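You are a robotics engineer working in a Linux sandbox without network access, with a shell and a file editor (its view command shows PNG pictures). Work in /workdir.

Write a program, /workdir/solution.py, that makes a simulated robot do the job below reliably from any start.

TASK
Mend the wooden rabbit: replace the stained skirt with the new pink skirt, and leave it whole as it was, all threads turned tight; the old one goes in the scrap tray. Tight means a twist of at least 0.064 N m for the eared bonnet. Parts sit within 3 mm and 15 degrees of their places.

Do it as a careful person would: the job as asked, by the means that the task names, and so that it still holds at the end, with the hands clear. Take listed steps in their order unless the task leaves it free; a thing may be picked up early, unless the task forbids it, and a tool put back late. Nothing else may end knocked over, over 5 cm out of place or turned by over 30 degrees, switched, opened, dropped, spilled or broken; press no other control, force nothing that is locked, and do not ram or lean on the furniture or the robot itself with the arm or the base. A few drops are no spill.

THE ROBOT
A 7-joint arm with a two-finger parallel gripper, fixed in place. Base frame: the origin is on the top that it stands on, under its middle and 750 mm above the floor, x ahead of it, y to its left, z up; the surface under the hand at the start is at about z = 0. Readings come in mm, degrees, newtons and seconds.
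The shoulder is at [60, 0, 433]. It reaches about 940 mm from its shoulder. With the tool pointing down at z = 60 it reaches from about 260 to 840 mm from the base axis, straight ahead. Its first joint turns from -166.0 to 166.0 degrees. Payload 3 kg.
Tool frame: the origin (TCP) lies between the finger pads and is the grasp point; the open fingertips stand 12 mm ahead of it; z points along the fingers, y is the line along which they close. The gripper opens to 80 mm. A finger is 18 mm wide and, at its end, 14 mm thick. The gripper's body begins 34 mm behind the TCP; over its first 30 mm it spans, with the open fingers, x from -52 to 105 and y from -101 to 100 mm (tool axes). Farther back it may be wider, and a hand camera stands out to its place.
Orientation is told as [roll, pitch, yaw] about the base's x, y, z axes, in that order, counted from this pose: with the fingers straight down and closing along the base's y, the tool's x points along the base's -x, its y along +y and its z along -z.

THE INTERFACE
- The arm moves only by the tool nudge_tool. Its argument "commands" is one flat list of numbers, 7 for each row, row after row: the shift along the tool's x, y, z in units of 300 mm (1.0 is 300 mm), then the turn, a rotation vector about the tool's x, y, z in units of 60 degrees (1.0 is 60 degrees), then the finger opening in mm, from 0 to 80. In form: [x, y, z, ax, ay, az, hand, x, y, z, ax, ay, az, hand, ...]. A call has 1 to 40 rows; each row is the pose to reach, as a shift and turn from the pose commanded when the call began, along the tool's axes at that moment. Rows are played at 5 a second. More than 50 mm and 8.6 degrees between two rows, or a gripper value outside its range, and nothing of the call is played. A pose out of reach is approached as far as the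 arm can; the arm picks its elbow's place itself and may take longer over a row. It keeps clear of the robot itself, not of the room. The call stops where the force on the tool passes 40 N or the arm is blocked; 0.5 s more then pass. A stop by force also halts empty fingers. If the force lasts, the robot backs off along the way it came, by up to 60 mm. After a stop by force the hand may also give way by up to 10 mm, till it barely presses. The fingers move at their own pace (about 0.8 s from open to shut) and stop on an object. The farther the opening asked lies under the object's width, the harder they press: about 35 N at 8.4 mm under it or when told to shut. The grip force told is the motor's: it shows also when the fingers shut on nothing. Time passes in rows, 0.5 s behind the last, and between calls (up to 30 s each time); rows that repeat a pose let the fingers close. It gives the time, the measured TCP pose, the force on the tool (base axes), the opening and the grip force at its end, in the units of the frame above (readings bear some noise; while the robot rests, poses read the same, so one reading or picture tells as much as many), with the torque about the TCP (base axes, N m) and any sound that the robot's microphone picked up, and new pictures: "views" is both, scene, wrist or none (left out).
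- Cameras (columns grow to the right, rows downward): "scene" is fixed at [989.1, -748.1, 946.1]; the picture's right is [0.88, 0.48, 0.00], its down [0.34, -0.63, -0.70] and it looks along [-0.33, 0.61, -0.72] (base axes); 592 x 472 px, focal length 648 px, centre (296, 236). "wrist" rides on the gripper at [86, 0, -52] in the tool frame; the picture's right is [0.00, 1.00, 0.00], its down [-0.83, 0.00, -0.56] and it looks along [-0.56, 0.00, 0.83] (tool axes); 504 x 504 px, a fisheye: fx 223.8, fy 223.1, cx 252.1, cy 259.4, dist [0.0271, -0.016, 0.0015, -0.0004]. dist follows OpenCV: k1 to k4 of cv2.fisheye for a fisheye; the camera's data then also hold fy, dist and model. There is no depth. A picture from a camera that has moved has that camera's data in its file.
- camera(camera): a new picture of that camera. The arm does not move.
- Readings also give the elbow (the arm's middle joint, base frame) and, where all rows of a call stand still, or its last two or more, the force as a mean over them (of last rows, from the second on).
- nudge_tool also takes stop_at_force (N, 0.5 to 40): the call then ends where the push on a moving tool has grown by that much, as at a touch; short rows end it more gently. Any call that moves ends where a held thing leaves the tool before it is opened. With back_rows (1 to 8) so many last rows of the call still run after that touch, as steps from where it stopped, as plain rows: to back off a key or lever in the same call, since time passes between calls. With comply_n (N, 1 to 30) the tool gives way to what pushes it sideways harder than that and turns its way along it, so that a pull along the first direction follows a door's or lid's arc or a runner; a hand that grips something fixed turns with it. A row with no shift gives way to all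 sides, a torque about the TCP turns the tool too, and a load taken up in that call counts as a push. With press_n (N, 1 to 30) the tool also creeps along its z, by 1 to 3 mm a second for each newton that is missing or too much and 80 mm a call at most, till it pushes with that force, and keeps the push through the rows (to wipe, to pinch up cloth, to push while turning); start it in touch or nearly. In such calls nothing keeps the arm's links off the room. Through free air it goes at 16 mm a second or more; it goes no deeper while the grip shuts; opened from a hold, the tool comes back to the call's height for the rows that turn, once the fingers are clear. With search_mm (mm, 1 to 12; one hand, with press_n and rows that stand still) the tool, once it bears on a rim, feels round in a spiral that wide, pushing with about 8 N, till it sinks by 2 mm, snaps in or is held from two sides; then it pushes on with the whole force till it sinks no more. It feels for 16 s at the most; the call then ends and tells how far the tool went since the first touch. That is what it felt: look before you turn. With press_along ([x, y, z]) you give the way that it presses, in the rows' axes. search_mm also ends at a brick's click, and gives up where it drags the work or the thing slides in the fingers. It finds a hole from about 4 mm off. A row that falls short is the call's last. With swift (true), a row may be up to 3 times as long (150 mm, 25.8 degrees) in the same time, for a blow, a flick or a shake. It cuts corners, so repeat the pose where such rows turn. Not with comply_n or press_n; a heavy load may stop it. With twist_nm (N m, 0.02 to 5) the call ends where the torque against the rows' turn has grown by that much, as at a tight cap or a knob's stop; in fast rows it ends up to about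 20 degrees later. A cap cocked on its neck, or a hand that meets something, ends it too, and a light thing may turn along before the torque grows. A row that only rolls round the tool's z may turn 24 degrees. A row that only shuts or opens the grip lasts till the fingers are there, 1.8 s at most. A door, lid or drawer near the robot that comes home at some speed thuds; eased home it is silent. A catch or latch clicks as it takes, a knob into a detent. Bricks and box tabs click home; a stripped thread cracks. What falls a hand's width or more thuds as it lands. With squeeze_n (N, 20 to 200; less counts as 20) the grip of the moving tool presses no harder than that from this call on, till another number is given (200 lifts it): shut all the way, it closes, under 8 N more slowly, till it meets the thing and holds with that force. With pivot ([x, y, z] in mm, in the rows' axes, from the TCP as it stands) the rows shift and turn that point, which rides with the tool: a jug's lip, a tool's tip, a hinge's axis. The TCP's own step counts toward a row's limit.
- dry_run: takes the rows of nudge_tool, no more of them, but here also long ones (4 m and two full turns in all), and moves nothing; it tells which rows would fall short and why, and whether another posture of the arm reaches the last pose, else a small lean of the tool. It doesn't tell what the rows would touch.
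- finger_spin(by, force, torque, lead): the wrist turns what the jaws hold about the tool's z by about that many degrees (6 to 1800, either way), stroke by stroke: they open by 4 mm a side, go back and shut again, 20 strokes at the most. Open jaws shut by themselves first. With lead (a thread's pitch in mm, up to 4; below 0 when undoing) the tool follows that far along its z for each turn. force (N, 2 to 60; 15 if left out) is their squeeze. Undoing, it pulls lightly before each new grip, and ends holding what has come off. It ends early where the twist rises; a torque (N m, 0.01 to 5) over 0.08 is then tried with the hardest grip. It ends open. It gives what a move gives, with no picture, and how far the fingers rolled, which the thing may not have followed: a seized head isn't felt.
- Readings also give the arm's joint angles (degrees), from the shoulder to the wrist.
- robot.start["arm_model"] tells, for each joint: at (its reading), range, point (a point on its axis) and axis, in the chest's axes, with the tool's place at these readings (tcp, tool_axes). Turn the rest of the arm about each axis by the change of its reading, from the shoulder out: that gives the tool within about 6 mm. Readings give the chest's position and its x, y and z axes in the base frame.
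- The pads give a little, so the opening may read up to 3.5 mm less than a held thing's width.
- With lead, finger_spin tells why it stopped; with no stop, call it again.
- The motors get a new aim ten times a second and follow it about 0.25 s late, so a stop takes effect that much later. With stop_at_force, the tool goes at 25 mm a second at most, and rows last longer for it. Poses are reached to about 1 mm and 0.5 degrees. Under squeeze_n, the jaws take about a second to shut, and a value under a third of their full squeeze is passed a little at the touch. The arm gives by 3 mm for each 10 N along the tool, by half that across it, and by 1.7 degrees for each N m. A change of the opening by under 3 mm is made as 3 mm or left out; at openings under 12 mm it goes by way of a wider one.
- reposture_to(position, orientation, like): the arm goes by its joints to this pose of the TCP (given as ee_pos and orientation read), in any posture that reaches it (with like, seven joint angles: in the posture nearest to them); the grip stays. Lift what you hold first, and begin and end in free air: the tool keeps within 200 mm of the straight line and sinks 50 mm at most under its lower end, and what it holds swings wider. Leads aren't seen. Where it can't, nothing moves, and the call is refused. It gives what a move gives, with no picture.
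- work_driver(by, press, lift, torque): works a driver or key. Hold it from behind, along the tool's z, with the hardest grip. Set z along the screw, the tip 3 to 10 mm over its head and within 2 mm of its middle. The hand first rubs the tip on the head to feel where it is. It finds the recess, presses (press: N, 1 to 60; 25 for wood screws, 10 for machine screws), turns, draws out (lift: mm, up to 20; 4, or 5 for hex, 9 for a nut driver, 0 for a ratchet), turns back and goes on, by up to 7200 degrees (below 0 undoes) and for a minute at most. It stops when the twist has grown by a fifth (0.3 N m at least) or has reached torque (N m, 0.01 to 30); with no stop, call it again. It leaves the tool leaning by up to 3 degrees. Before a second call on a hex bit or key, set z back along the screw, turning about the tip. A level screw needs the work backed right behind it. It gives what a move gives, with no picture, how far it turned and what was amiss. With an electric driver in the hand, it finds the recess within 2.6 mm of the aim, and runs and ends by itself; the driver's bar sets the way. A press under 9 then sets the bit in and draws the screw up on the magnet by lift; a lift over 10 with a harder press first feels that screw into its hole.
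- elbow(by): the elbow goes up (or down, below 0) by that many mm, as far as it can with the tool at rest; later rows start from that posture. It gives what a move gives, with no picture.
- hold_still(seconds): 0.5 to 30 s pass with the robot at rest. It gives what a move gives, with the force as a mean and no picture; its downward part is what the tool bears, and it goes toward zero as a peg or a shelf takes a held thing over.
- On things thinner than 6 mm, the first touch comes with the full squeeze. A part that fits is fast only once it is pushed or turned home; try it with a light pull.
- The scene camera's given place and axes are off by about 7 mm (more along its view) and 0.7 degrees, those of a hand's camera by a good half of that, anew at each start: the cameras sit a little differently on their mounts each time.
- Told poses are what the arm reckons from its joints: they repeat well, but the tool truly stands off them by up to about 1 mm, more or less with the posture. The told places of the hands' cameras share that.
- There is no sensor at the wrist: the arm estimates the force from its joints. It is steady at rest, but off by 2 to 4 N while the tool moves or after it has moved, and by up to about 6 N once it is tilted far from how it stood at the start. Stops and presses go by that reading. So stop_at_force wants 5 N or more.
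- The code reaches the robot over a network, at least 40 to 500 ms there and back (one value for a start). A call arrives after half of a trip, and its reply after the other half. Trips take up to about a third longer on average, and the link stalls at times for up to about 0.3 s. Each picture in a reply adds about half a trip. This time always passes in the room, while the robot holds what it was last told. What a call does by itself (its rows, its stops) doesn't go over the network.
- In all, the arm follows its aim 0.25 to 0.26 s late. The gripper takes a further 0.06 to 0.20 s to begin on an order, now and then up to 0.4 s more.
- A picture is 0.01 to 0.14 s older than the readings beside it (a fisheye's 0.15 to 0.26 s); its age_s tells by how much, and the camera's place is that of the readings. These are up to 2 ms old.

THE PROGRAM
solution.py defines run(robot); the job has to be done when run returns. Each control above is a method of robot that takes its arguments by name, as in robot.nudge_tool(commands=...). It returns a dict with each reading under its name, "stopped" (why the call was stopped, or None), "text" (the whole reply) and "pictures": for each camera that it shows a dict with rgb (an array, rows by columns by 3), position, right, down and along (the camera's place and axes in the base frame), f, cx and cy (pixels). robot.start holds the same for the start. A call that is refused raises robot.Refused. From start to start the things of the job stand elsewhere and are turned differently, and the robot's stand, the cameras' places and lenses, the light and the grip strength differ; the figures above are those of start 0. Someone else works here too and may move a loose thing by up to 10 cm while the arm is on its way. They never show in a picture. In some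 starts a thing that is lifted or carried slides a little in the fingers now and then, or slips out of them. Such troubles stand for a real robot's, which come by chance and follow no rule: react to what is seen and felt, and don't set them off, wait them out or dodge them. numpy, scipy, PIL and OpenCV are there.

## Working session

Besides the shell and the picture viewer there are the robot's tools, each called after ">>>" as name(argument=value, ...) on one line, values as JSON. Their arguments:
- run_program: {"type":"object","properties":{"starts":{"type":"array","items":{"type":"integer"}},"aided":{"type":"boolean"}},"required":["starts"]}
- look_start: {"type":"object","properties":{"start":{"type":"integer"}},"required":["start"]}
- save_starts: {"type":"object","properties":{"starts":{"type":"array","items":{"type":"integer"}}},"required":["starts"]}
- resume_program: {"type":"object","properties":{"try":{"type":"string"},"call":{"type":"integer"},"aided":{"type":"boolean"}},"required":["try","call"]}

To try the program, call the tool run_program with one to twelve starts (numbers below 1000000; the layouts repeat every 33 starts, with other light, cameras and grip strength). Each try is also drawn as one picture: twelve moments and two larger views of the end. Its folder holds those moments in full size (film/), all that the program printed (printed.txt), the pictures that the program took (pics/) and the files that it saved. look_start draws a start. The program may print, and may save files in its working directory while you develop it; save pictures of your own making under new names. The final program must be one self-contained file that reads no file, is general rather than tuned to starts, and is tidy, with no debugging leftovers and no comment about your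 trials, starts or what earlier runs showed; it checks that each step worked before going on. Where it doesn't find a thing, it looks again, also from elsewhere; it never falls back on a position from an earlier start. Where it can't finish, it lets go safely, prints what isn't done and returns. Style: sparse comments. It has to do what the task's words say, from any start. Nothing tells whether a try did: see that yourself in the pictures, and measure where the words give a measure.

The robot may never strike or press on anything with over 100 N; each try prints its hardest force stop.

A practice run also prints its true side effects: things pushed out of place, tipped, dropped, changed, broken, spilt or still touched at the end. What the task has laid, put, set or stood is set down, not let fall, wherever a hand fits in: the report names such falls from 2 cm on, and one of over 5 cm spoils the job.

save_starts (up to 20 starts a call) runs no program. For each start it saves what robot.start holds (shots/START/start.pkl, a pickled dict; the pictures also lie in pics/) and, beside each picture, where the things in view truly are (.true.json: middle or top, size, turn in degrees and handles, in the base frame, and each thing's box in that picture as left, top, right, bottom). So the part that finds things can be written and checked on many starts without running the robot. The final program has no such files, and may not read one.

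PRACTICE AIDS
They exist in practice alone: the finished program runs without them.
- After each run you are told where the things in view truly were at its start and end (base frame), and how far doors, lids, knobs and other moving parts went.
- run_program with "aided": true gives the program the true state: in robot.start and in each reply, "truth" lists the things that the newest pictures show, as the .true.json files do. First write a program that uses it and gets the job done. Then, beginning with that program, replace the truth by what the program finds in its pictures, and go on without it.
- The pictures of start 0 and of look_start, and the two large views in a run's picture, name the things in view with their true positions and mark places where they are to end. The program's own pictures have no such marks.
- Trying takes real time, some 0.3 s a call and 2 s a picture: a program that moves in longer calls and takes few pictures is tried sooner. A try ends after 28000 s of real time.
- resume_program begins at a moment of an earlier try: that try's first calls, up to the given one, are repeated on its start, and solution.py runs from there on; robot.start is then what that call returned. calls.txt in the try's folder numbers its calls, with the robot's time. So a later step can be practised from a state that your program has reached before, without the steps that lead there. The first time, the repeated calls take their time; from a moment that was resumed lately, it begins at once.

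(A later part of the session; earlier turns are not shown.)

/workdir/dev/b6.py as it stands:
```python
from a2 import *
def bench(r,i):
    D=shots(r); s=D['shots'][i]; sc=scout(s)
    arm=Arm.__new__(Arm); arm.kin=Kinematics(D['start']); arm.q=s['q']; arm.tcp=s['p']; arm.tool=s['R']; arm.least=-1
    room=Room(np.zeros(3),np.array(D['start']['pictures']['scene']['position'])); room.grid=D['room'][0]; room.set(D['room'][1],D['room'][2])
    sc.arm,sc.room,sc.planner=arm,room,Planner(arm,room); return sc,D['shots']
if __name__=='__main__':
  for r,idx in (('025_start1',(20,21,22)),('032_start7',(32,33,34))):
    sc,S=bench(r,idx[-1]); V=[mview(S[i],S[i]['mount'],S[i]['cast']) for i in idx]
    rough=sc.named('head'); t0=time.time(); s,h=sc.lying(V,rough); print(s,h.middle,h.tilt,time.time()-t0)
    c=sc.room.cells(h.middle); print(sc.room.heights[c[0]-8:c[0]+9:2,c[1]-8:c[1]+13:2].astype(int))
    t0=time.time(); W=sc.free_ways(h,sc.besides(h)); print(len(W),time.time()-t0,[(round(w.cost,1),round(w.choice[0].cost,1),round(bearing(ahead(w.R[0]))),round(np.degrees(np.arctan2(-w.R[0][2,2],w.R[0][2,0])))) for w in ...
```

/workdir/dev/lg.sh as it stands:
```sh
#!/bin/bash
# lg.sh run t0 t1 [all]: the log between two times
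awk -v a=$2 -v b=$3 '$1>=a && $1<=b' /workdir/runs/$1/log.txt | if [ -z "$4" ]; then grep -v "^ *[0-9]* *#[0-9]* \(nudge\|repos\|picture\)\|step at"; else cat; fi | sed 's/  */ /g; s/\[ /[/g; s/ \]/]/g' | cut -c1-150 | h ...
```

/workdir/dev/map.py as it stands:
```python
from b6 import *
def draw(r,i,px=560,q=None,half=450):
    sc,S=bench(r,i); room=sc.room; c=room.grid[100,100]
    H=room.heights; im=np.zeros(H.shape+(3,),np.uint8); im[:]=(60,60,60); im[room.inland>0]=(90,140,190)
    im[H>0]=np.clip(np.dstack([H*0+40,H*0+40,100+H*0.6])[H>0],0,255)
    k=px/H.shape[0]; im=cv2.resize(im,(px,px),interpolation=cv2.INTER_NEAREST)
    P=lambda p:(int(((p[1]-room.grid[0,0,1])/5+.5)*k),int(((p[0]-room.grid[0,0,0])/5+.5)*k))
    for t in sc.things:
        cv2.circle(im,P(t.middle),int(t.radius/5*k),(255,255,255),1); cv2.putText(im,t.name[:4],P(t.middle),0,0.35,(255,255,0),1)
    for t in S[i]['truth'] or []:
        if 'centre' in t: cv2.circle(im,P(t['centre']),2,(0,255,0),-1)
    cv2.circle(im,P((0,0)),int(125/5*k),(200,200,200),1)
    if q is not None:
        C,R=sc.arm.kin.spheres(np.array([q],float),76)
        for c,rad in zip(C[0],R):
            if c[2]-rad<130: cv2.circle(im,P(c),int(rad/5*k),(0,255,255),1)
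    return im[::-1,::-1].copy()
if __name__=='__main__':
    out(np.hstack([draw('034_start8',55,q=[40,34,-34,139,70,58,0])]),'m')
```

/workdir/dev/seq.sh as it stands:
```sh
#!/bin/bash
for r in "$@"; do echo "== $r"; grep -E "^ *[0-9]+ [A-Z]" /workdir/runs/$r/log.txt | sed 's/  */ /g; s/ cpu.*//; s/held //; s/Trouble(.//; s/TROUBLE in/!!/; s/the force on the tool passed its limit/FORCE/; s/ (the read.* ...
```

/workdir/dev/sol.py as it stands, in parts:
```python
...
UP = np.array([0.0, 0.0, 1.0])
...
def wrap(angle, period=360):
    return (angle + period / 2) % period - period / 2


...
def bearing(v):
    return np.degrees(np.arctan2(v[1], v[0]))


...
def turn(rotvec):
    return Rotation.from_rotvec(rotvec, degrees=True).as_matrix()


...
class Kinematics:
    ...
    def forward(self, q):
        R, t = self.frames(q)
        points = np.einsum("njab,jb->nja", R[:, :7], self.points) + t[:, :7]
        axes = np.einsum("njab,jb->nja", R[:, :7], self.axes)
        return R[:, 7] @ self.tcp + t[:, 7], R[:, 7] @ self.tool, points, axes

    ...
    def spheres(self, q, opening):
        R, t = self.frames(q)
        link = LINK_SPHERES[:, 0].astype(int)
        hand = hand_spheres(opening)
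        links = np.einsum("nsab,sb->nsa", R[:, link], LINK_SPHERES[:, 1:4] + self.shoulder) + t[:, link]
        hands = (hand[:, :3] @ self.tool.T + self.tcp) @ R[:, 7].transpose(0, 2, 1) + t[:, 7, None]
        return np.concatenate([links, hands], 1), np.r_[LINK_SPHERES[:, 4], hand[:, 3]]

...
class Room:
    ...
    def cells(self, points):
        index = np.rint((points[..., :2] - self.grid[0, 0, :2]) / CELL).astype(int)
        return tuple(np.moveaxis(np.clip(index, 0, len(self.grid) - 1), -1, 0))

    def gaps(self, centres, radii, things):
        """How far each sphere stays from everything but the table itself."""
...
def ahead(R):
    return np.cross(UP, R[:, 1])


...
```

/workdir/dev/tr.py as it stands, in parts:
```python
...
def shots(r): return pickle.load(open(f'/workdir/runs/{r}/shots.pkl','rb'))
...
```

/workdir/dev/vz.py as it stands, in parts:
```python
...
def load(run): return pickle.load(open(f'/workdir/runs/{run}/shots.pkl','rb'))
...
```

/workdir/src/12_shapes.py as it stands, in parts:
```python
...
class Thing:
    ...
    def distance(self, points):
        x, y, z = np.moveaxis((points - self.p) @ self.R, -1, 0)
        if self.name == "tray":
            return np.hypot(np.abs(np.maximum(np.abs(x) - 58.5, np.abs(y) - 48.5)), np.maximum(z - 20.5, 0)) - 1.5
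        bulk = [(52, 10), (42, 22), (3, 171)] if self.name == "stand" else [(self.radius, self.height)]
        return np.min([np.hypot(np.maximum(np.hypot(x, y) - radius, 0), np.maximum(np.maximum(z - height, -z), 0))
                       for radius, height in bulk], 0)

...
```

```bash
cd /workdir; N=30 dev/lg.sh 036_start6 397 455 all | grep -v "picture\|step at" | cut -c1-110; cat > dev/d5.py <<'E'
from map import *
import glob,re
for f in sorted(glob.glob('/workdir/runs/03[456]_start*/shots.pkl')):
    r=f.split('/')[-2]; D=shots(r); o=[]; last=None
    for s in D['shots']:
        if s['held'] and s['held'][0]=='bodice':
            t=[t for t in s['truth'] or [] if t['name']=='blue bodice']
            if not t: continue
            h=bearing(ahead(s['R'])); dip=np.degrees(np.arctan2(-s['R'][2,2],s['R'][2,0]))
            g=s['grip'][1]; k=(round(bearing(ahead(g))),round(wrap(h-t[0]['yaw']+90)/3)*3,round(s['width']))
            if k!=last: o.append('%d/%d w%d'%k)
            last=k
    print(r[2:],' '.join(o[:9]))
E
cd dev; python d5.py
```

```text
 397 #177 nudge 1 [626.4, -31.5, 216.6] F [0.0, 0.9, 2.4] Tz -0.39 w 71.6 [-3 20 0 130 -130 25 -30] 
 403 #178 nudge 24 f7 [626.2, -31.3, 99.6] F [0.4, 2.1, 1.1] Tz -0.24 w 71.6 [-4 38 3 123 -140 34 -18] 
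 405 #179 nudge 1 [626.4, -30.3, 100.2] F [3.2, 5.5, 0.9] Tz -0.27 w 48.6 [-4 38 3 123 -141 34 -17] 
 409 #180 nudge 24 f7 [626.0, -31.9, 171.7] F [0.9, -0.2, 1.3] Tz -0.26 w 34.0 [-3 27 2 128 -135 29 -25] stopp
 412 #181 nudge 10 f7 [626.2, -31.8, 215.9] F [0.6, 0.8, 0.3] Tz -0.22 w 33.7 [-3 20 0 130 -131 26 -30] 
 413 #182 nudge 1 [626.1, -31.7, 215.6] F [0.6, 0.9, 0.3] Tz -0.21 w 33.7 [-3 20 1 130 -132 25 -28] 
 415 #183 nudge 8 [564.3, 0.6, 216.2] F [2.0, 0.5, 0.2] Tz -0.23 w 33.7 [0 13 3 141 -131 30 -25] 
 415 PARK held bodice cpu 43
 417 check_grip 1.16 3s bodice at [564 1 187] err [-0.6 0.3 1.3] f 31 df -37 tilt 1/0
 425 #186 nudge 13 [574.9, -76.0, 235.5] F [0.6, 1.6, 1.5] Tz -0.27 w 33.7 [-4 12 0 140 -123 35 -15] 
 426 #187 repos 0 [575.1, -75.5, 236.8] F [1.0, 1.6, 1.4] Tz -0.33 w 33.7 [-4 12 0 140 -122 34 -15] 
 431 #188 nudge 16 [592.3, -159.5, 235.6] F [0.1, 1.5, 2.8] Tz -0.3 w 33.7 [-6 18 -2 132 -98 44 -10] 
 432 #189 repos 0 [592.3, -159.3, 235.5] F [0.5, 1.4, 3.0] Tz -0.27 w 33.7 [-8 18 0 132 -97 45 -11] 
 436 #190 nudge 15 [567.6, -224.1, 215.6] F [0.5, 1.5, 2.5] Tz -0.03 w 33.7 [-12 25 -1 125 -73 54 -6] 
 437 #191 repos 0 [567.8, -223.8, 216.9] F [1.2, 1.1, 2.5] Tz -0.19 w 33.7 [-14 25 2 124 -73 55 -6] 
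 440 #192 nudge 13 [523.7, -248.6, 185.8] F [0.7, 1.4, 1.5] Tz 0.15 w 33.7 [-18 31 2 116 -48 65 -2] 
 441 #193 repos 0 [524.1, -248.6, 186.8] F [0.3, 1.6, 1.3] Tz 0.04 w 33.7 [-20 31 4 116 -49 66 -2] 
 445 #194 nudge 12 [490.3, -227.2, 159.1] F [1.2, -0.1, 0.9] Tz -0.16 w 33.7 [-25 37 5 108 -24 76 2] 
 446 #195 repos 0 [490.3, -227.2, 159.1] F [1.0, -0.2, 0.9] Tz -0.16 w 33.7 [-25 37 5 108 -24 76 2] 
 449 #196 nudge 12 [492.7, -181.3, 149.9] F [0.8, -2.4, -1.4] Tz -0.16 w 33.7 [-32 44 8 100 0 88 7] 
 450 #197 repos 0 [492.0, -180.7, 149.8] F [1.0, -2.1, -1.2] Tz -0.14 w 33.7 [-33 44 9 100 -1 88 8] 
 450 went way 0 of 419 cost 3.4 heading 150 dip 39 dq [0 0 0 0 0 0 0]
 452 check_grip 1.25 2s bodice at [491 -180 120] err [-0.1 -0.2 0.9] f -151 df -39 tilt 0/2
 455 #200 nudge 1 [492.8, -181.0, 150.4] F [0.9, -2.2, -1.3] Tz -0.19 w 33.7 [-33 44 9 100 -1 88 8] 
4_start0 180/180 w50 -180/-180 w50
4_start10 0/0 w50
4_start11 180/-180 w50 -179/-180 w50 -180/180 w50 179/180 w50
4_start12 -10/-9 w50 -9/-9 w49
4_start13 0/0 w50 1/0 w50
4_start15 -180/-180 w50 -179/-180 w50
4_start16 180/-180 w50 -179/-180 w50 170/171 w49
4_start18 -180/180 w50 180/180 w50
4_start2 -10/-9 w50 -10/-12 w49
4_start30 -170/-171 w49 -171/-171 w49 -170/-171 w49
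4_start4 170/168 w49 170/171 w49 170/168 w49 170/171 w49 169/171 w49
4_start8 -10/-9 w50
5_start0 0/0 w50 180/180 w50 179/180 w50 180/180 w50
5_start10 0/0 w50 -1/0 w50
5_start11 -180/-180 w50 -179/-180 w50 180/-180 w50 -180/-180 w50
5_start12 10/9 w49 10/12 w49 10/9 w49 10/9 w50 9/9 w50 0/0 w50 1/0 w50
5_start13 0/0 w50 1/0 w50 0/0 w50
5_start15 -10/-9 w50 -9/-9 w50
5_start16 180/-180 w50 -179/-180 w50
5_start18 -180/-177 w50 -178/-177 w50 -180/180 w50 180/-180 w50
5_start2 -10/-9 w50 -9/-9 w50 -20/-30 w43 -20/-27 w43 -10/-9 w50 -9/-9 w50
5_start30 -10/-12 w49 -10/-9 w49 170/171 w49
5_start4 170/171 w49
5_start8 -10/-9 w50 -8/-9 w50 0/0 w50
6_start1 10/12 w50
6_start10 0/0 w50 1/0 w50 0/0 w50
6_start14 
6_start15 -10/-9 w50 -9/-9 w50
6_start16 -10/-9 w50 -9/-9 w50 160/132 w34 158/132 w34 -10/3 w49 -9/-6 w49 0/0 w50 -1/0 w50
6_start17 0/0 w50 1/0 w50 0/0 w50
6_start19 10/12 w49 11/12 w49 -27/-24 w52 -28/-30 w52 145/-177 w42 146/147 w42 10/9 w50 10/9 w49 -20/-33 w42
6_start3 10/9 w50 9/9 w50
6_start5 
6_start6 -20/-57 w34 -21/-60 w34 -160/-147 w42 160/144 w42 0/0 w50 1/0 w50 160/147 w42 -20/-27 w44 160/114 w34
6_start7 0/0 w50 1/0 w50 0/0 w50 0/3 w50 2/3 w50
6_start9 0/0 w50
```

```bash
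cd /workdir; N=900 dev/seq.sh 036_start17 036_start16 036_start9 036_start15 036_start1 036_start7; t=$(grep "TROUBLE" runs/036_start17/log.txt | head -1 | awk '{print $1}'); N=22 dev/lg.sh 036_start17 $((t-25)) $((t+2)) all | grep -v "step at"| cut -c1-130
```

```text
== 036_start17
 0 SURVEY; 63 TAKE_OFF bonnet; 178 PARK bonnet; 223 INSPECT; 242 TAKE_OFF head; 275 PARK head; 326 TAKE_OFF collar; 352 PARK collar; 382 TAKE_OFF bodice; 417 PARK bodice; 457 TAKE_OFF old; 493 SCRAP old; 525 FETCH pink; 553 PUT_ON pink; 595 FETCH bodice; 620 PUT_ON bodice; 668 FETCH collar; 695 PUT_ON collar; 733 FETCH head; 757 PUT_ON head; 817 INSPECT; 835 FETCH bonnet; 862 !! fetch something is in the hand's way"); 872 FETCH bonnet; 889 !! fetch something is in the hand's way"); 900 FETCH bonnet; 916 !! fetch something is in the hand's way"); 927 FETCH bonnet; 953 PARK bonnet; 984 FETCH bonnet; 1008 PUT_ON bonnet; 1129 INSPECT; 1153 TIGHTEN; 1197 INSPECT; 1220 END;

== 036_start16
 0 SURVEY; 54 TAKE_OFF bonnet; 62 !! take_off the stand is not where it was'); 66 FIND stand; 78 TAKE_OFF bonnet; 171 PARK bonnet; 202 INSPECT; 220 TAKE_OFF head; 251 PARK head; 306 TAKE_OFF collar; 335 PARK collar; 361 !! park Bump('stopped in row 1: FORCE at 40; 373 FIND stand; 383 TAKE_OFF bodice; 410 PARK bodice; 449 TAKE_OFF old; 480 DROP old 115 40; 513 FIND old; 549 FETCH old; 576 PARK old; 626 FIND old; 655 FETCH old; 684 SCRAP old; 724 FETCH pink; 749 PUT_ON pink; 794 FETCH bodice; 814 !! fetch Slip('the part slipped in the fing; 823 PARK bodice; 874 FETCH bodice; 899 DROP bodice 115 25; 934 FIND bodice; 973 FETCH bodice; 1018 PARK bodice; 1056 FIND bodice; 1087 FETCH bodice; 1131 PUT_ON bodice; 1182 FETCH collar; 1206 PUT_ON collar; 1246 FETCH head; 1273 PUT_ON head; 1336 INSPECT; 1353 FETCH bonnet; 1378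 PUT_ON bonnet; 1477 INSPECT; 1497 TIGHTEN; 1530 INSPECT; 1551 END;

== 036_start9
 0 SURVEY; 62 TAKE_OFF bonnet; 174 PARK bonnet; 208 INSPECT; 227 TAKE_OFF head; 258 PARK head; 314 TAKE_OFF collar; 343 PARK collar; 378 TAKE_OFF bodice; 409 PARK bodice; 442 TAKE_OFF old; 476 SCRAP old; 508 FETCH pink; 536 PUT_ON pink; 576 FETCH bodice; 599 PUT_ON bodice; 642 FETCH collar; 661 !! fetch the fingers missed the collar'); 674 FIND collar; 706 FETCH collar; 734 PUT_ON collar; 777 FETCH head; 801 PUT_ON head; 869 INSPECT; 887 FETCH bonnet; 912 PUT_ON bonnet; 1018 INSPECT; 1042 TIGHTEN; 1076 INSPECT; 1097 END;

== 036_start15
 0 SURVEY; 64 FETCH pink; 64 DRAG pink; 64 !! drag the arm finds no clear way'); 64 !! fetch the arm finds no clear way'); 75 FETCH pink; 75 DRAG pink; 75 !! drag the arm finds no clear way'); 75 !! fetch the arm finds no clear way'); 82 FETCH pink; 82 DRAG pink; 82 !! drag the arm finds no clear way'); 82 !! fetch the arm finds no clear way'); 88 FETCH pink; 88 DRAG pink; 88 !! drag the arm finds no clear way'); 88 !! fetch the arm finds no clear way'); 94 TAKE_OFF bonnet; 203 PARK bonnet; 253 INSPECT; 274 TAKE_OFF head; 306 PARK head; 355 TAKE_OFF collar; 386 PARK collar; 424 TAKE_OFF bodice; 457 PARK bodice; 501 TAKE_OFF old; 536 SCRAP old; 573 FETCH pink; 573 DRAG pink; 583 !! drag the pink is not where it was'); 583 !! fetch the pink is not where it was'); 590 FIND pink; 629 FETCH pink; 629 DRAG pink; 644 !! drag the pink is not where it was'); 644 !! fetch the pink is not where it 

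== 036_start1
 0 SURVEY; 63 TAKE_OFF bonnet; 160 PARK bonnet; 192 INSPECT; 209 TAKE_OFF head; 236 PARK head; 273 TAKE_OFF collar; 301 PARK collar; 311 !! park Slip('the part slipped in the finge; 317 FIND collar; 350 TAKE_OFF bodice; 380 PARK bodice; 410 TAKE_OFF old; 438 !! take_off Slip('the part slipped in the f; 443 FIND old; 454 TAKE_OFF old; 487 SCRAP old; 525 FETCH pink; 549 PUT_ON pink; 609 FETCH bodice; 632 PUT_ON bodice; 672 FETCH collar; 696 PARK collar; 733 FETCH collar; 757 PUT_ON collar; 794 FETCH head; 820 PUT_ON head; 865 INSPECT; 883 FETCH bonnet; 906 PUT_ON bonnet; 1004 INSPECT; 1023 TIGHTEN; 1055 INSPECT; 1076 END;

== 036_start7
 0 SURVEY; 78 TAKE_OFF bonnet; 195 PARK bonnet; 247 INSPECT; 272 TAKE_OFF head; 308 PARK head; 362 TAKE_OFF collar; 394 PARK collar; 436 TAKE_OFF bodice; 472 PARK bodice; 518 TAKE_OFF old; 559 SCRAP old; 610 FETCH pink; 648 PUT_ON pink; 730 FETCH bodice; 761 PUT_ON bodice; 820 FETCH collar; 850 PUT_ON collar; 901 FETCH head; 930 PUT_ON head; 994 INSPECT; 1020 FETCH bonnet; 1053 PUT_ON bonnet; 1179 INSPECT; 1200 TIGHTEN; 1239 INSPECT; 1261 END;

 844 #420 repos 0 [537.3, -156.2, 209.3] F [0.9, -0.9, -0.5] Tz 0.03 w 69.8 [27 26 -49 130 53 49 -58] 
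 847 #421 repos 0 [534.8, -84.9, 174.2] F [0.6, -1.7, -2.0] Tz -0.1 w 69.8 [16 20 -23 140 38 22 -167] 
 848 #422 repos 0 [481.4, -139.7, 149.9] F [1.9, -0.2, -1.7] Tz -0.04 w 69.8 [13 21 -26 145 31 18 -176] 
 848 went way 0 of 1 cost 10.0 heading -46 dip 90 dq [-2 0 2 0 -2 -1 1]
 849 #423 nudge 1 [481.2, -139.8, 150.0] F [1.9, -0.7, -1.1] Tz -0.08 w 49.6 [13 21 -26 145 31 18 -175] 
 850 #425 picture 66
 850 locate 1.46 0s bonnet at [481 -139 0] err [0.4 -0.4 0.] f -135 df -0 tilt 0/0
 852 #426 nudge 1 [481.2, -139.8, 149.8] F [1.5, -0.3, -1.1] Tz -0.02 w 49.6 [13 21 -26 145 30 18 -175] 
 855 #427 nudge 12 f7 [481.5, -139.3, 94.4] F [0.7, 0.2, -1.6] Tz -0.02 w 49.6 [5 31 -16 141 41 12 -184] 
 856 #429 picture 67
 856 locate 1.35 0s bonnet at [482 -139 0] err [0.7 -0.4 0.] f -135 df -0 tilt 0/0
 857 #430 nudge 1 [481.3, -139.3, 94.4] F [0.7, 0.3, -1.6] Tz -0.05 w 49.6 [5 31 -16 141 41 12 -184] 
 860 #431 nudge 11 f7 [481.9, -139.6, 49.4] F [-0.2, -1.2, -1.3] Tz -0.07 w 49.6 [-3 38 -8 137 44 7 -187] stopped in row 11: FSTOP
 862 #432 nudge 2 f7 [482.2, -139.6, 49.3] F [0.7, -1.1, -1.9] Tz -0.02 w 49.6 [-3 38 -8 137 44 7 -187] stopped in row 2: FSTOP
 862 TROUBLE in fetch Trouble("something is in the hand's way")
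 862 RECOVER cpu 72
 864 #434 nudge 1 [481.1, -138.8, 49.4] F [1.4, -1.8, -1.0] Tz -0.09 w 65.7 [-3 38 -8 137 44 7 -187] 
```

```bash
cd /workdir/dev; cat > d6.py <<'E'
from map import *
r,i=sys.argv[1],int(sys.argv[2]); q=np.array([[float(x) for x in sys.argv[3].split()]]); w=float(sys.argv[4])
sc,S=bench(r,i); C,R=sc.arm.kin.spheres(q,w); others=[t for t in sc.things if np.linalg.norm((t.p-sc.arm.kin.forward(q)[0][0])[:2])>25]
g=sc.room.gaps(C,R,others)[0]; print([(t.name,t.p.round()) for t in sc.things])
for k in np.argsort(g)[:8]:
    if k>3: print(k,C[0,k].round(),R[k],g[k].round(),'h',sc.room.heights[sc.room.cells(C[0,k])],min((t.distance(C[0,k]).round()-R[k],t.name) for t in others))
out(np.hstack([draw(r,i,px=504,q=q[0])]+[cv2.resize(S[int(j)]['pictures']['wrist']['rgb'][...,::-1],(504,504)) for j in sys.argv[5:]]),'m')
E
python d6.py 036_start17 67 "-3 38 -8 137 44 7 -187" 50 66 4; N=40 ./lg.sh 036_start17 178 223 all | grep -v "step at" | tail -13 | cut -c1-130; python - <<'E'
import pickle
D=pickle.load(open('/workdir/runs/036_start17/shots.pkl','rb')); last={}
for i,s in enumerate(D['shots']):
    for t in s['truth'] or []:
        if 'yarn' in t['name']:
            k=tuple(t['centre']); 
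            if k not in last: print(i,s['n'],k); last[k]=1
E
```

```text
[('stand', array([659., -56.,   0.])), ('pink skirt', array([659., -56.,  22.])), ('bodice', array([659., -56.,  72.])), ('collar', array([659., -56., 110.])), ('head', array([659., -56., 120.])), ('tray', array([661., 125.,   0.])), ('bonnet', array([ 481., -139.,    0.])), ('stained skirt', array([657., 127.,   4.]))]
23 [ 521. -108.  106.] 24.0 14.0 h 0.0 (np.float64(93.0), 'head')
21 [541. -89. 106.] 24.0 14.0 h 0.0 (np.float64(69.0), 'head')
34 [ 419. -199.  139.] 27.0 15.0 h 0.0 (np.float64(221.0), 'head')
33 [ 423. -203.  105.] 24.0 17.0 h 0.0 (np.float64(221.0), 'stand')
35 [ 453. -117.  108.] 17.0 20.0 h 0.0 (np.float64(167.0), 'head')
 207 #92 repos 0 [483.5, -141.9, 150.4] F [0.9, 0.0, -0.6] Tz -0.03 w 6.2 [-16 20 -3 140 11 31 16] 
 207 went way 0 of 301 cost 5.0 heading 135 dip 79 dq [0 0 0 0 0 0 0]
 209 #94 picture 15
 209 check_grip 1.68 0s bonnet at [482 -139 106] err [-0.1 0.3 0.9] f -135 df -0 tilt 1/0
 210 #95 nudge 1 [483.6, -142.2, 150.1] F [0.3, 0.0, -0.6] Tz 0.07 w 6.2 [-17 21 -2 138 12 33 15] 
 215 #96 nudge 20 f7 [483.9, -142.1, 54.2] F [0.8, 0.2, -0.6] Tz 0.09 w 6.2 [-18 36 0 133 15 23 12] 
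 217 #97 nudge 20 f5 [483.8, -142.5, 45.6] F [0.0, 0.2, 1.1] Tz -0.01 w 6.2 [-19 38 0 132 15 22 12] stopped in row 7: FSTOP
 218 #98 nudge 1 [483.8, -142.5, 45.5] F [0.2, 0.3, 0.3] Tz -0.01 w 50.5 [-19 38 0 132 15 22 12] 
 220 #99 nudge 7 f7 [483.9, -142.0, 79.6] F [0.7, 1.3, -1.5] Tz -0.05 w 50.5 [-18 32 -1 135 14 25 13] 
 222 #100 nudge 3 [483.8, -141.9, 150.1] F [2.1, 1.0, -1.0] Tz -0.06 w 50.5 [-16 21 -3 138 12 33 15] 
 223 #102 picture 16
 223 locate 1.47 0s bonnet at [481 -140 0] err [0.3 -0.5 0.] f -135 df -1 tilt 0/0
 223 INSPECT cpu 29
0 1 (379.0, 67.0, 104.0)
0 1 (448.0, 1.0, 49.0)
0 1 (337.0, -14.0, 53.0)
0 1 (427.0, 153.0, 55.0)
0 1 (320.0, 137.0, 48.0)
68 440 (456.0, 3.0, 47.0)
68 440 (383.0, 65.0, 95.0)
80 527 (438.0, 154.0, 53.0)
```

View /workdir/view/m.png

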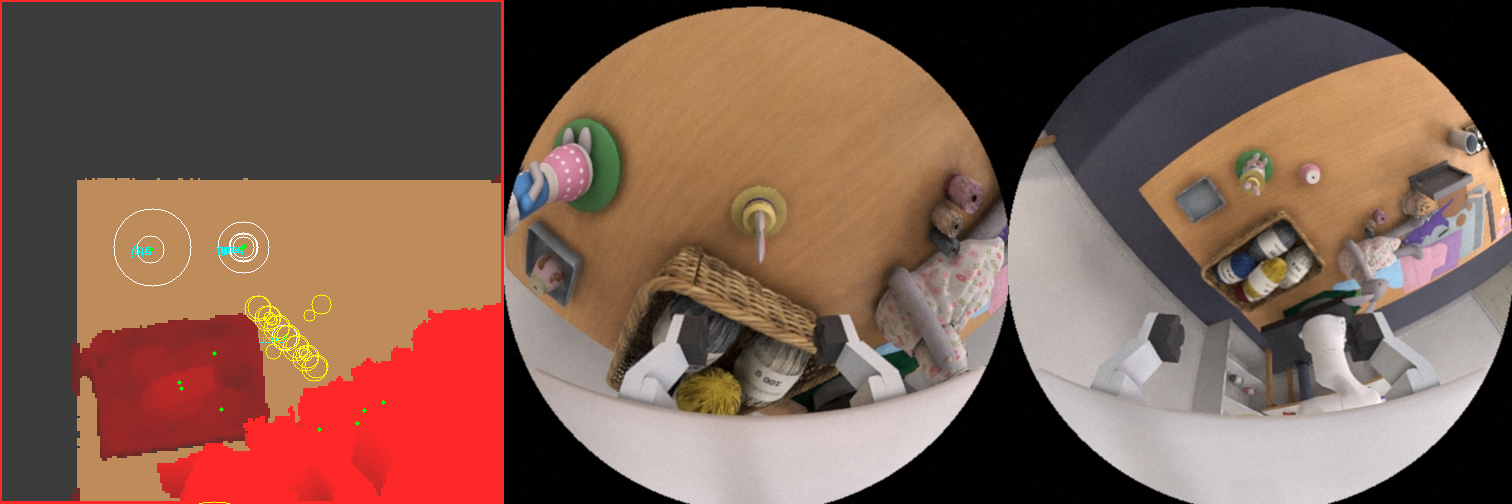

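```bash
cd /workdir/dev; cat > d7.py <<'E'
from map import *
sc,S=bench('036_start17',67)
t=[t for t in S[0]['truth'] if 'basket' in t['name']][0]; print(t)
print([ (t['name'],t['centre'],t['size'],t['yaw']) for t in S[66]['truth'] if 'doll' in t['name'] or 'spool' in t['name'] or 'roll' in t['name']])
q=np.array([[-3,38,-8,137,44,7,-187.]]); C,R=sc.arm.kin.spheres(q,50); p,Rt=[x[0] for x in sc.arm.kin.forward(q)[:2]]; print(p)
L=(C[0]-t['centre'])@turn(t['yaw']*UP); g=np.linalg.norm(np.maximum(np.abs(L)-np.array(t['size'])/2,0),axis=1)-R
for k in np.argsort(g)[:5]: print(k,C[0,k].round(),L[k].round(),g[k].round())
c=sc.room.cells(np.array([500,-100,0.])); print(sc.room.grid[c[0]-12,c[1]-6],'x down, y right'); print(sc.room.heights[c[0]-12:c[0]+8:2,c[1]-6:c[1]+12].astype(int))
cs=np.array(t['centre'])+np.array([[a,b,1] for a in(-1,1) for b in (-1,1)])*np.array(t['size'])/2@turn(t['yaw']*UP).T; print(cs.round(), ((cs-p)@Rt).round())
E
python d7.py
```

```text
{'name': 'wicker basket', 'centre': [390.0, 70.0, 43.0], 'size': [340.0, 245.0, 85.0], 'yaw': -82.0, 'tilt': 0, 'foot_top_z': [0.0, 85.0]}Traceback (most recent call last):
  File "/workdir/dev/d7.py", line 4, in <module>
    print([ (t['name'],t['centre'],t['size'],t['yaw']) for t in S[66]['truth'] if 'doll' in t['name'] or 'spool' in t['name'] or 'roll' in t['name']])
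                                   ~^^^^^^^^
KeyError: 'size'
```

```bash
cd /workdir/dev; sed -i "s/t\['size'\],t\['yaw'\]) for/t.get('size')) for/" d7.py; python d7.py; N=30 ./lg.sh 036_start17 862 953 all | grep -v "step at\|picture\|locate" | cut -c1-130 | grep "went\|FSTOP\|f7"
```

```text
{'name': 'wicker basket', 'centre': [390.0, 70.0, 43.0], 'size': [340.0, 245.0, 85.0], 'yaw': -82.0, 'tilt': 0, 'foot_top_z': [0.0, 85.0]}
[('far doll arm', [297.0, -209.0, 67.0], None), ('doll ear', [269.0, -163.0, 224.0], None), ('lace roll', [335.0, -299.0, 18.0], [28.0, 28.0, 36.0]), ('grey ribbon roll', [310.0, -285.0, 20.0], [23.0, 23.0, 40.0])]
[ 482.13 -146.35   51.59]
21 [541. -89. 106.] [179. 127.  63.] -1.0
23 [ 521. -108.  106.] [195. 105.  63.] 8.0
35 [ 453. -117.  108.] [194.  37.  65.] 16.0
43 [ 511. -119.   77.] [204.  93.  34.] 21.0
25 [ 502. -127.  106.] [211.  83.  63.] 22.0
[ 441. -129.    0.] x down, y right
[[ 0  0  0  0  0  0  0 75 85 85 85 85 75 75 75 75 75 75]
 [ 0  0  0  0  0  0  0 75 85 85 85 85 85 75 75 75 75 75]
 [ 0  0  0  0  0  0  0  0 85 85 85 85 85 85 75 75 75 75]
 [ 0  0  0  0  0  0  0  0 85 85 85 85 85 85 75 75 75 75]
 [ 0  0  0  0  0  0  0  0  0 85 85 85 75 75 75 75 75 75]
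 [ 0  0  0  0  0  0  0  0  0 85 85 85 75 75 75 65 65 65]
 [ 0  0  0  0  0  0  0  0  0 85 85 85 75 75 75 75 65 65]
 [ 0  0  0  0  0  0  0  0  0  0  0 85 85 85 85 85 75 75]
 [ 0  0  0  0  0  0  0  0  0  0  0  0  0 85 85 85 85 85]
 [ 0  0  0  0  0  0  0  0  0  0  0  0  0  0  0  0  0  0]]
[[ 245.  221.   86.]
 [ 488.  255.   86.]
 [ 292. -115.   86.]
 [ 535.  -81.   86.]] [[-429.  -84.  -35.]
 [-286. -283.  -35.]
 [-154.  115.  -35.]
 [ -10.  -83.  -34.]]
 862 #432 nudge 2 f7 [482.2, -139.6, 49.3] F [0.7, -1.1, -1.9] Tz -0.02 w 49.6 [-3 38 -8 137 44 7 -187] stopped in row 2: FSTOP
 876 went way 0 of 1 cost 9.1 heading -45 dip 90 dq [-3 0 2 0 -2 0 2]
 882 #442 nudge 12 f7 [481.0, -139.7, 94.3] F [0.0, -0.2, -1.0] Tz -0.11 w 49.6 [-13 29 -3 144 10 8 -161] 
 888 #446 nudge 11 f7 [481.9, -138.5, 49.6] F [1.5, -0.6, -0.8] Tz -0.26 w 49.6 [-16 37 0 140 10 3 -161] stopped in row 11: FSTOP
 889 #447 nudge 2 f7 [481.9, -138.7, 49.6] F [1.1, 0.0, -0.6] Tz -0.08 w 49.6 [-16 37 0 140 9 3 -161] stopped in row 2: FSTOP
```

```bash
cd /workdir; wc -l src/*; cat dev/mk.sh; cat dev/plan.py; cat src/00_head.py
```

```text
   56 src/00_head.py
  102 src/10_kin.py
  124 src/12_shapes.py
   83 src/15_view.py
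  231 src/17_fit.py
  163 src/20_arm.py
   96 src/30_room.py
  115 src/40_plan.py
  133 src/50_ways.py
  172 src/60_bench.py
  255 src/70_look.py
  371 src/80_job.py
 1901 total
#!/bin/bash
# mk.sh [final | extra.py ...]
cd /workdir; if [ "$1" = final ]; then cat src/*.py > solution.py; else cat src/*.py dev/tail.py "$@" > solution.py; fi; python -m py_compile solution.py; rm -rf __pycache__
_PLAN={16:{'bodice':(115,25),'stained skirt':(115,40)}}
"""Mend the wooden rabbit: take it apart, swap the stained skirt for the pink one, rebuild it."""
import copy
from contextlib import suppress
from dataclasses import dataclass, replace
from itertools import product

import cv2
import numpy as np
from scipy import ndimage
from scipy.spatial.transform import Rotation

UP = np.array([0.0, 0.0, 1.0])
DOWN = np.diag([-1.0, 1.0, -1.0])
CAMERA = np.array([86.0, 0, -52])
CAMERA_AXES = np.array([[0, 1, 0], [-0.828, 0, -0.561], [-0.561, 0, 0.828]])


class Trouble(Exception):
    """A step that did not work out."""


def unit(v):
    return v / np.maximum(np.linalg.norm(v, axis=-1, keepdims=True), 1e-9)


def wrap(angle, period=360):
    return (angle + period / 2) % period - period / 2


def ray(heading):
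    h = np.radians(heading)
    return np.stack([np.cos(h), np.sin(h), 0 * h], -1)


def bearing(v):
    return np.degrees(np.arctan2(v[1], v[0]))


def at(p, z):
    return np.array([p[0], p[1], z], float)


def turn(rotvec):
    return Rotation.from_rotvec(rotvec, degrees=True).as_matrix()


def rotvec(R):
    return Rotation.from_matrix(R).as_rotvec(degrees=True)


def aim(heading, dip):
    """Tool axes for fingers that point along a heading, dip degrees below level, camera on top."""
    u, d = ray(heading), np.radians(dip)
    z = u * np.cos(d) - UP * np.sin(d)
    x = u * np.sin(d) + UP * np.cos(d)
    return np.stack([x, np.cross(z, x), z], -1)
```

```bash
cd /workdir; cat src/30_room.py src/40_plan.py
```

```text
# ---------------------------------------------------------------- what stands about

CELL, CLUTTER = 5, 285
# The robot's own stand: a slab (middle, half sizes) on a round foot, and a mast (place, radius).
SLAB, FOOT, MAST = (np.array([-30, 45, 85]), np.array([171, 176, 16])), 125, (np.array([-170, 172]), 45)


def plain_ground(view):
    """Masks of the bare table, and of the table and the floor: large even areas, wooden or dark."""
    light = view.tone[..., 2]
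    grain = cv2.GaussianBlur((light - cv2.GaussianBlur(light, (0, 0), 2)) ** 2, (0, 0), 1.2)
    wood = np.linalg.norm(cv2.blur(view.tone[..., :2], (3, 3)) - TONES[TABLE][:2], axis=-1) < 0.14
    masks = []
    for kind, least in ((wood, 300), (~wood & (light < -0.3), 4000)):
        areas, _ = ndimage.label(ndimage.binary_opening(kind & (grain < 0.03 ** 2) & (view.open > 0), iterations=2))
        large = (areas > 0) & (np.bincount(areas.ravel())[areas] > least)
        masks.append(ndimage.binary_dilation(large, iterations=2))
    return np.float32(masks[0]), np.float32(masks[0] | masks[1])


def stereo_heights(views, grid):
    """For each pixel of each view, the height at which the other views agree with it; huge if at none."""
    size, window = (2 * len(grid),) * 2, (9, 9)
    pixels = np.dstack(np.indices(views[0].open.shape)[::-1])[1::3, 1::3]
    slopes = [rays[..., :2] / np.maximum(-rays[..., 2:], 0.05) for rays in (view.rays(pixels) for view in views)]
    levels, scores = np.arange(0, CLUTTER, 5), []
    for z in levels:
        maps = [cv2.resize(view.project(grid + z * UP), size) for view in views]
        seen = [cv2.blur(lookup(view.open, m), window) > 0.99 for view, m in zip(views, maps)]
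        detail = [lookup(view.tone[..., 2], m) for view, m in zip(views, maps)]
        detail = [d - cv2.blur(d, window) for d in detail]
        detail = [d * s / np.sqrt(cv2.blur(d * d, window) + 0.02 ** 2) for d, s in zip(detail, seen)]
        scores.append([])
        for view, mine, slope in zip(views, detail, slopes):
            agree = np.sort([cv2.blur(mine * other, window) for other in detail if other is not mine], 0)[-2:].mean(0)
            places = view.origin[:2] + slope * (view.origin[2] - z) - grid[0, 0, :2]
            scores[-1].append(lookup(agree, places[..., ::-1] * 2 / CELL + 0.5))
    scores = ndimage.uniform_filter(np.array(scores), (1, 1, 3, 3))
    heights = np.where(scores.max(0) > 0.5, levels[scores.argmax(0)], 1000).astype(np.float32)
    heights = ndimage.grey_opening(ndimage.median_filter(heights, (1, 3, 3)), (1, 5, 5))
    return [cv2.resize(h, views[0].open.shape, interpolation=cv2.INTER_NEAREST) for h in heights]


class Room:
    """A height map round the rabbit. What has not been seen counts as tall clutter."""

    def __init__(self, centre, lens):
        self.grid, self.lens = square(500, CELL) + at(centre, 0), lens
        self.set(np.full(self.grid.shape[:2], CLUTTER), np.zeros(self.grid.shape[:2], bool))

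    def chart(self, views, things):
        """Lowers the map wherever the views see through to something farther; the things are left out."""
        levels = np.arange(10, CLUTTER, 10)
        under = np.min([thing.footprint(self.grid) for thing in things], 0) < 14
        slab = (np.abs(self.grid - SLAB[0]) < SLAB[1] + 15)[..., :2].all(-1)
        votes, sights = np.zeros((2, len(levels), *under.shape))
        wood = under.copy()
        for view, surface in zip(views, stereo_heights(views, self.grid)):
            table, ground = plain_ground(view)
            wood |= view.sample(table, self.grid)[0] > 0.5
            for i, z in enumerate(levels):
                pixels = view.project(self.grid + z * UP)
                seen = lookup(view.open, pixels) > 0.99
                sights[i] += seen
                votes[i] += seen * (2 * lookup(ground, pixels) + (lookup(surface, pixels, cv2.INTER_NEAREST) < z))
        heights, standing = np.zeros(under.shape), np.ones_like(under)
        for z, solid, sure in zip(levels, (votes < 1.9) & ~under & ~slab, sights >= 3):
            standing = ndimage.binary_opening(solid & ndimage.binary_dilation(standing), np.ones((2, 2)))
            standing = ndimage.binary_dilation(standing, iterations=4, mask=solid & sure)
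            heights[standing] = z + 5
        self.set(heights, wood & (heights == 0) & ~slab)

    def set(self, heights, bare):
        """`inland` tells how far a place lies inside the bare part of the table, `brink` how far from the table's edge."""
        self.brink = ndimage.distance_transform_edt(bare | (heights > 0)) * CELL
        self.inland = (ndimage.distance_transform_edt(bare) - ndimage.distance_transform_edt(~bare)) * CELL
        heights[[0, -1]] = heights[:, [0, -1]] = CLUTTER
        self.heights, self.levels = heights, np.arange(15, CLUTTER + 1, 10)
        self.spaces = np.dstack([cv2.distanceTransform(np.uint8(heights <= level - 5), cv2.DIST_L2, 5) * CELL
                                 for level in self.levels])

    def cells(self, points):
        index = np.rint((points[..., :2] - self.grid[0, 0, :2]) / CELL).astype(int)
        return tuple(np.moveaxis(np.clip(index, 0, len(self.grid) - 1), -1, 0))

    def gaps(self, centres, radii, things):
        """How far each sphere stays from everything but the table itself."""
        over = np.maximum(centres[..., 2:].astype(np.float32) - self.levels.astype(np.float32), 0)
        gaps = [np.sqrt((self.spaces[self.cells(centres)] ** 2 + over ** 2).min(-1)),
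                np.linalg.norm(np.maximum(np.abs(centres - SLAB[0]) - SLAB[1], 0), axis=-1),
                np.hypot(np.linalg.norm(centres[..., :2], axis=-1) - FOOT, np.maximum(centres[..., 2] - SLAB[0][2], 0)),
                np.linalg.norm(centres[..., :2] - MAST[0], axis=-1) - MAST[1],
                np.linalg.norm(centres - self.lens, axis=-1) - 70]
        return np.min(gaps + [thing.distance(centres) for thing in things], 0) - radii


# ---------------------------------------------------------------- choosing postures

@dataclass
class Way:
    """Poses for the hand to follow from free air, with the arm's postures along them."""
    choice: object
    cost: float
    p: np.ndarray
    R: np.ndarray
    q: np.ndarray = None


def tightness(gap):
    return 8 * np.exp(-np.maximum(gap, 0) / 10)


def between(values, count=3):
    """The values along axis 1 with further ones in between."""
    steps = np.arange((values.shape[1] - 1) * count + 1) / count
    return np.einsum("ij,nj...->ni...", np.maximum(1 - np.abs(steps[:, None] - np.arange(values.shape[1])), 0), values)


class Planner:
    def __init__(self, arm, room):
        self.arm, self.kin, self.room = arm, arm.kin, room

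    def clearance(self, q, things, opening=80, handled=()):
        """How far the arm stays from the room, the things and itself. The hand may be near `handled` things."""
        centres, radii = self.kin.spheres(q, opening)
        links, hand = slice(4, len(LINK_SPHERES)), slice(len(LINK_SPHERES), None)
        arm = self.room.gaps(centres[:, links], radii[links], [*things, *handled])
        return np.min([np.minimum(arm, centres[:, links, 2] - radii[links]).min(1) - 5,
                       self.room.gaps(centres[:, hand], radii[hand], things).min(1),
                       self.kin.self_gap(centres, radii) - 8], 0)

    def rank(self, ways, things, opening=80, handled=(), load=0, limit=50, least=2):
        """Gives the ways postures and sorts them by room and reach; drops those that can't be gone."""
        if not ways:
            return []
        costs, p, R = (np.array([getattr(way, key) for way in ways], float) for key in ("cost", "p", "R"))
        hand = np.vstack([hand_spheres(opening), (0, 0, 0, load)])
        wrists = np.linalg.norm(p - 215 * R[..., 2] - self.kin.shoulder, axis=-1)
        strain = np.exp((wrists.max(1) - 690) / 30) + np.exp((280 - wrists.min(1)) / 50)
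        picks = np.argsort(costs + strain)[:25 * limit]
        gaps = self.room.gaps(between(p[picks, :, None] + hand[:, :3] @ R[picks].swapaxes(-1, -2)), hand[:, 3], things)
        gaps = gaps.min((1, 2))
        order = np.argsort((costs + strain)[picks] + tightness(gaps) + 1e6 * (gaps <= least))[:min(limit, (gaps > least).sum())]
        if not len(order):
            return []
        count, mid, picks = p.shape[1], p.shape[1] // 2, picks[order]
        seeds = np.concatenate([self.kin.seeds(p[picks, mid]), np.tile(self.arm.q, (len(picks), 1, 1))], 1)
        picks, gaps = np.repeat(picks, seeds.shape[1]), np.repeat(gaps[order], seeds.shape[1])
        q = np.zeros((len(picks), count, 7))
        q[:, mid], good = self.kin.inverse(p[picks, mid], R[picks, mid], seeds.reshape(-1, 7), settle=22)
        for i in [*range(mid + 1, count), *range(mid - 1, -1, -1), None]:
            picks, gaps, q = picks[good], gaps[good], q[good]
            if not len(picks):
                return []
            if i is not None:
                q[:, i], good = self.kin.inverse(p[picks, i], R[picks, i], q[:, i - np.sign(i - mid)])
        gaps = np.minimum(gaps, self.clearance(q.reshape(-1, 7), things, opening, handled).reshape(-1, count).min(1))
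        margins = self.kin.margin(q).min(1)
        costs = (costs[picks] + tightness(gaps) + 8 * np.exp(-margins / 7) + np.abs(q[:, 0] - self.arm.q)[:, :6].max(1) / 120
                 + np.abs(np.diff(q[..., :6], axis=1)).max(-1, initial=0).sum(1) / 150)
        return [replace(ways[picks[i]], cost=costs[i], p=p[picks[i]], R=R[picks[i]], q=q[i])
                for i in np.argsort(costs) if gaps[i] > least and margins[i] > 3]

    def sweep(self, way):
        """Spheres (x, y, z, radius) that the arm fills near the table on this way."""
        centres, radii = self.kin.spheres(between(way.q[None])[0], 76)
        spheres = np.dstack([centres, np.broadcast_to(radii, centres.shape[:2])]).reshape(-1, 4)
        return spheres[spheres[:, 2] - spheres[:, 3] < 110]

    def route(self, goal, things, load, inland):
        """Postures that lead clear of everything to the goal, or None.

        A load reaches that far round the TCP; it is kept about `inland` mm inside the bare table."""
        begin = self.arm.q

        def room_at(q):
            """The gap to everything, the tool's height, and how far it is inside the bare table."""
            tcp = self.kin.forward(q)[0]
            gap = np.minimum(self.clearance(q, things), self.room.gaps(tcp, load, things))
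            return np.stack([gap, tcp[:, 2], self.room.inland[self.room.cells(tcp)]], -1)

        def length(a, b):
            return np.linalg.norm(a - b, axis=-1)

        def clear(a, b):
            q = np.linspace(a, b, 27, axis=-2)[..., 1:-1, :].reshape(-1, 7)
            gap = np.min(at_ends[:, :1] - 1 + 0.25 * length(q, ends[:, None]), 0)
            room = room_at(q)
            return ((room[:, 0] >= np.minimum(gap, 20)) & (room[:, 1:] >= wanted).all(1)).reshape(-1, 25).all(1)

        ends = np.array([begin, goal])
        at_ends = room_at(ends)
        wanted = np.minimum((95, inland), at_ends[:, 1:].min(0) - 10)
        if clear(begin, goal)[0]:
            return [goal]
        spread = np.linspace(8, 45, 300)[:, None] * np.random.default_rng(0).normal(size=(3, 300, 7))
        vias = np.vstack([(begin + goal) / 2 + spread[0], begin + spread[1] / 2, goal + spread[2] / 2])
        vias = np.clip(vias, self.kin.limits[:, 0] + 8, self.kin.limits[:, 1] - 8)
        vias = vias[(room_at(vias) >= (35, 105, wanted[1])).all(1)]
        vias = vias[np.argsort(length(begin, vias) + length(vias, goal))[:250]]
        if not len(vias):
            return None
        outward, inward = clear(begin, vias), clear(vias, goal)
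        if (outward & inward).any():
            return [vias[outward & inward][0], goal]
        first, second = (vias[i] for i in np.nonzero(outward[:, None] & inward))
        picks = np.argsort(length(begin, first) + 2 * length(first, second) + length(second, goal))[:250]
        picks = picks[clear(first[picks], second[picks])] if len(picks) else picks
        return [first[picks[0]], second[picks[0]], goal] if len(picks) else None
```

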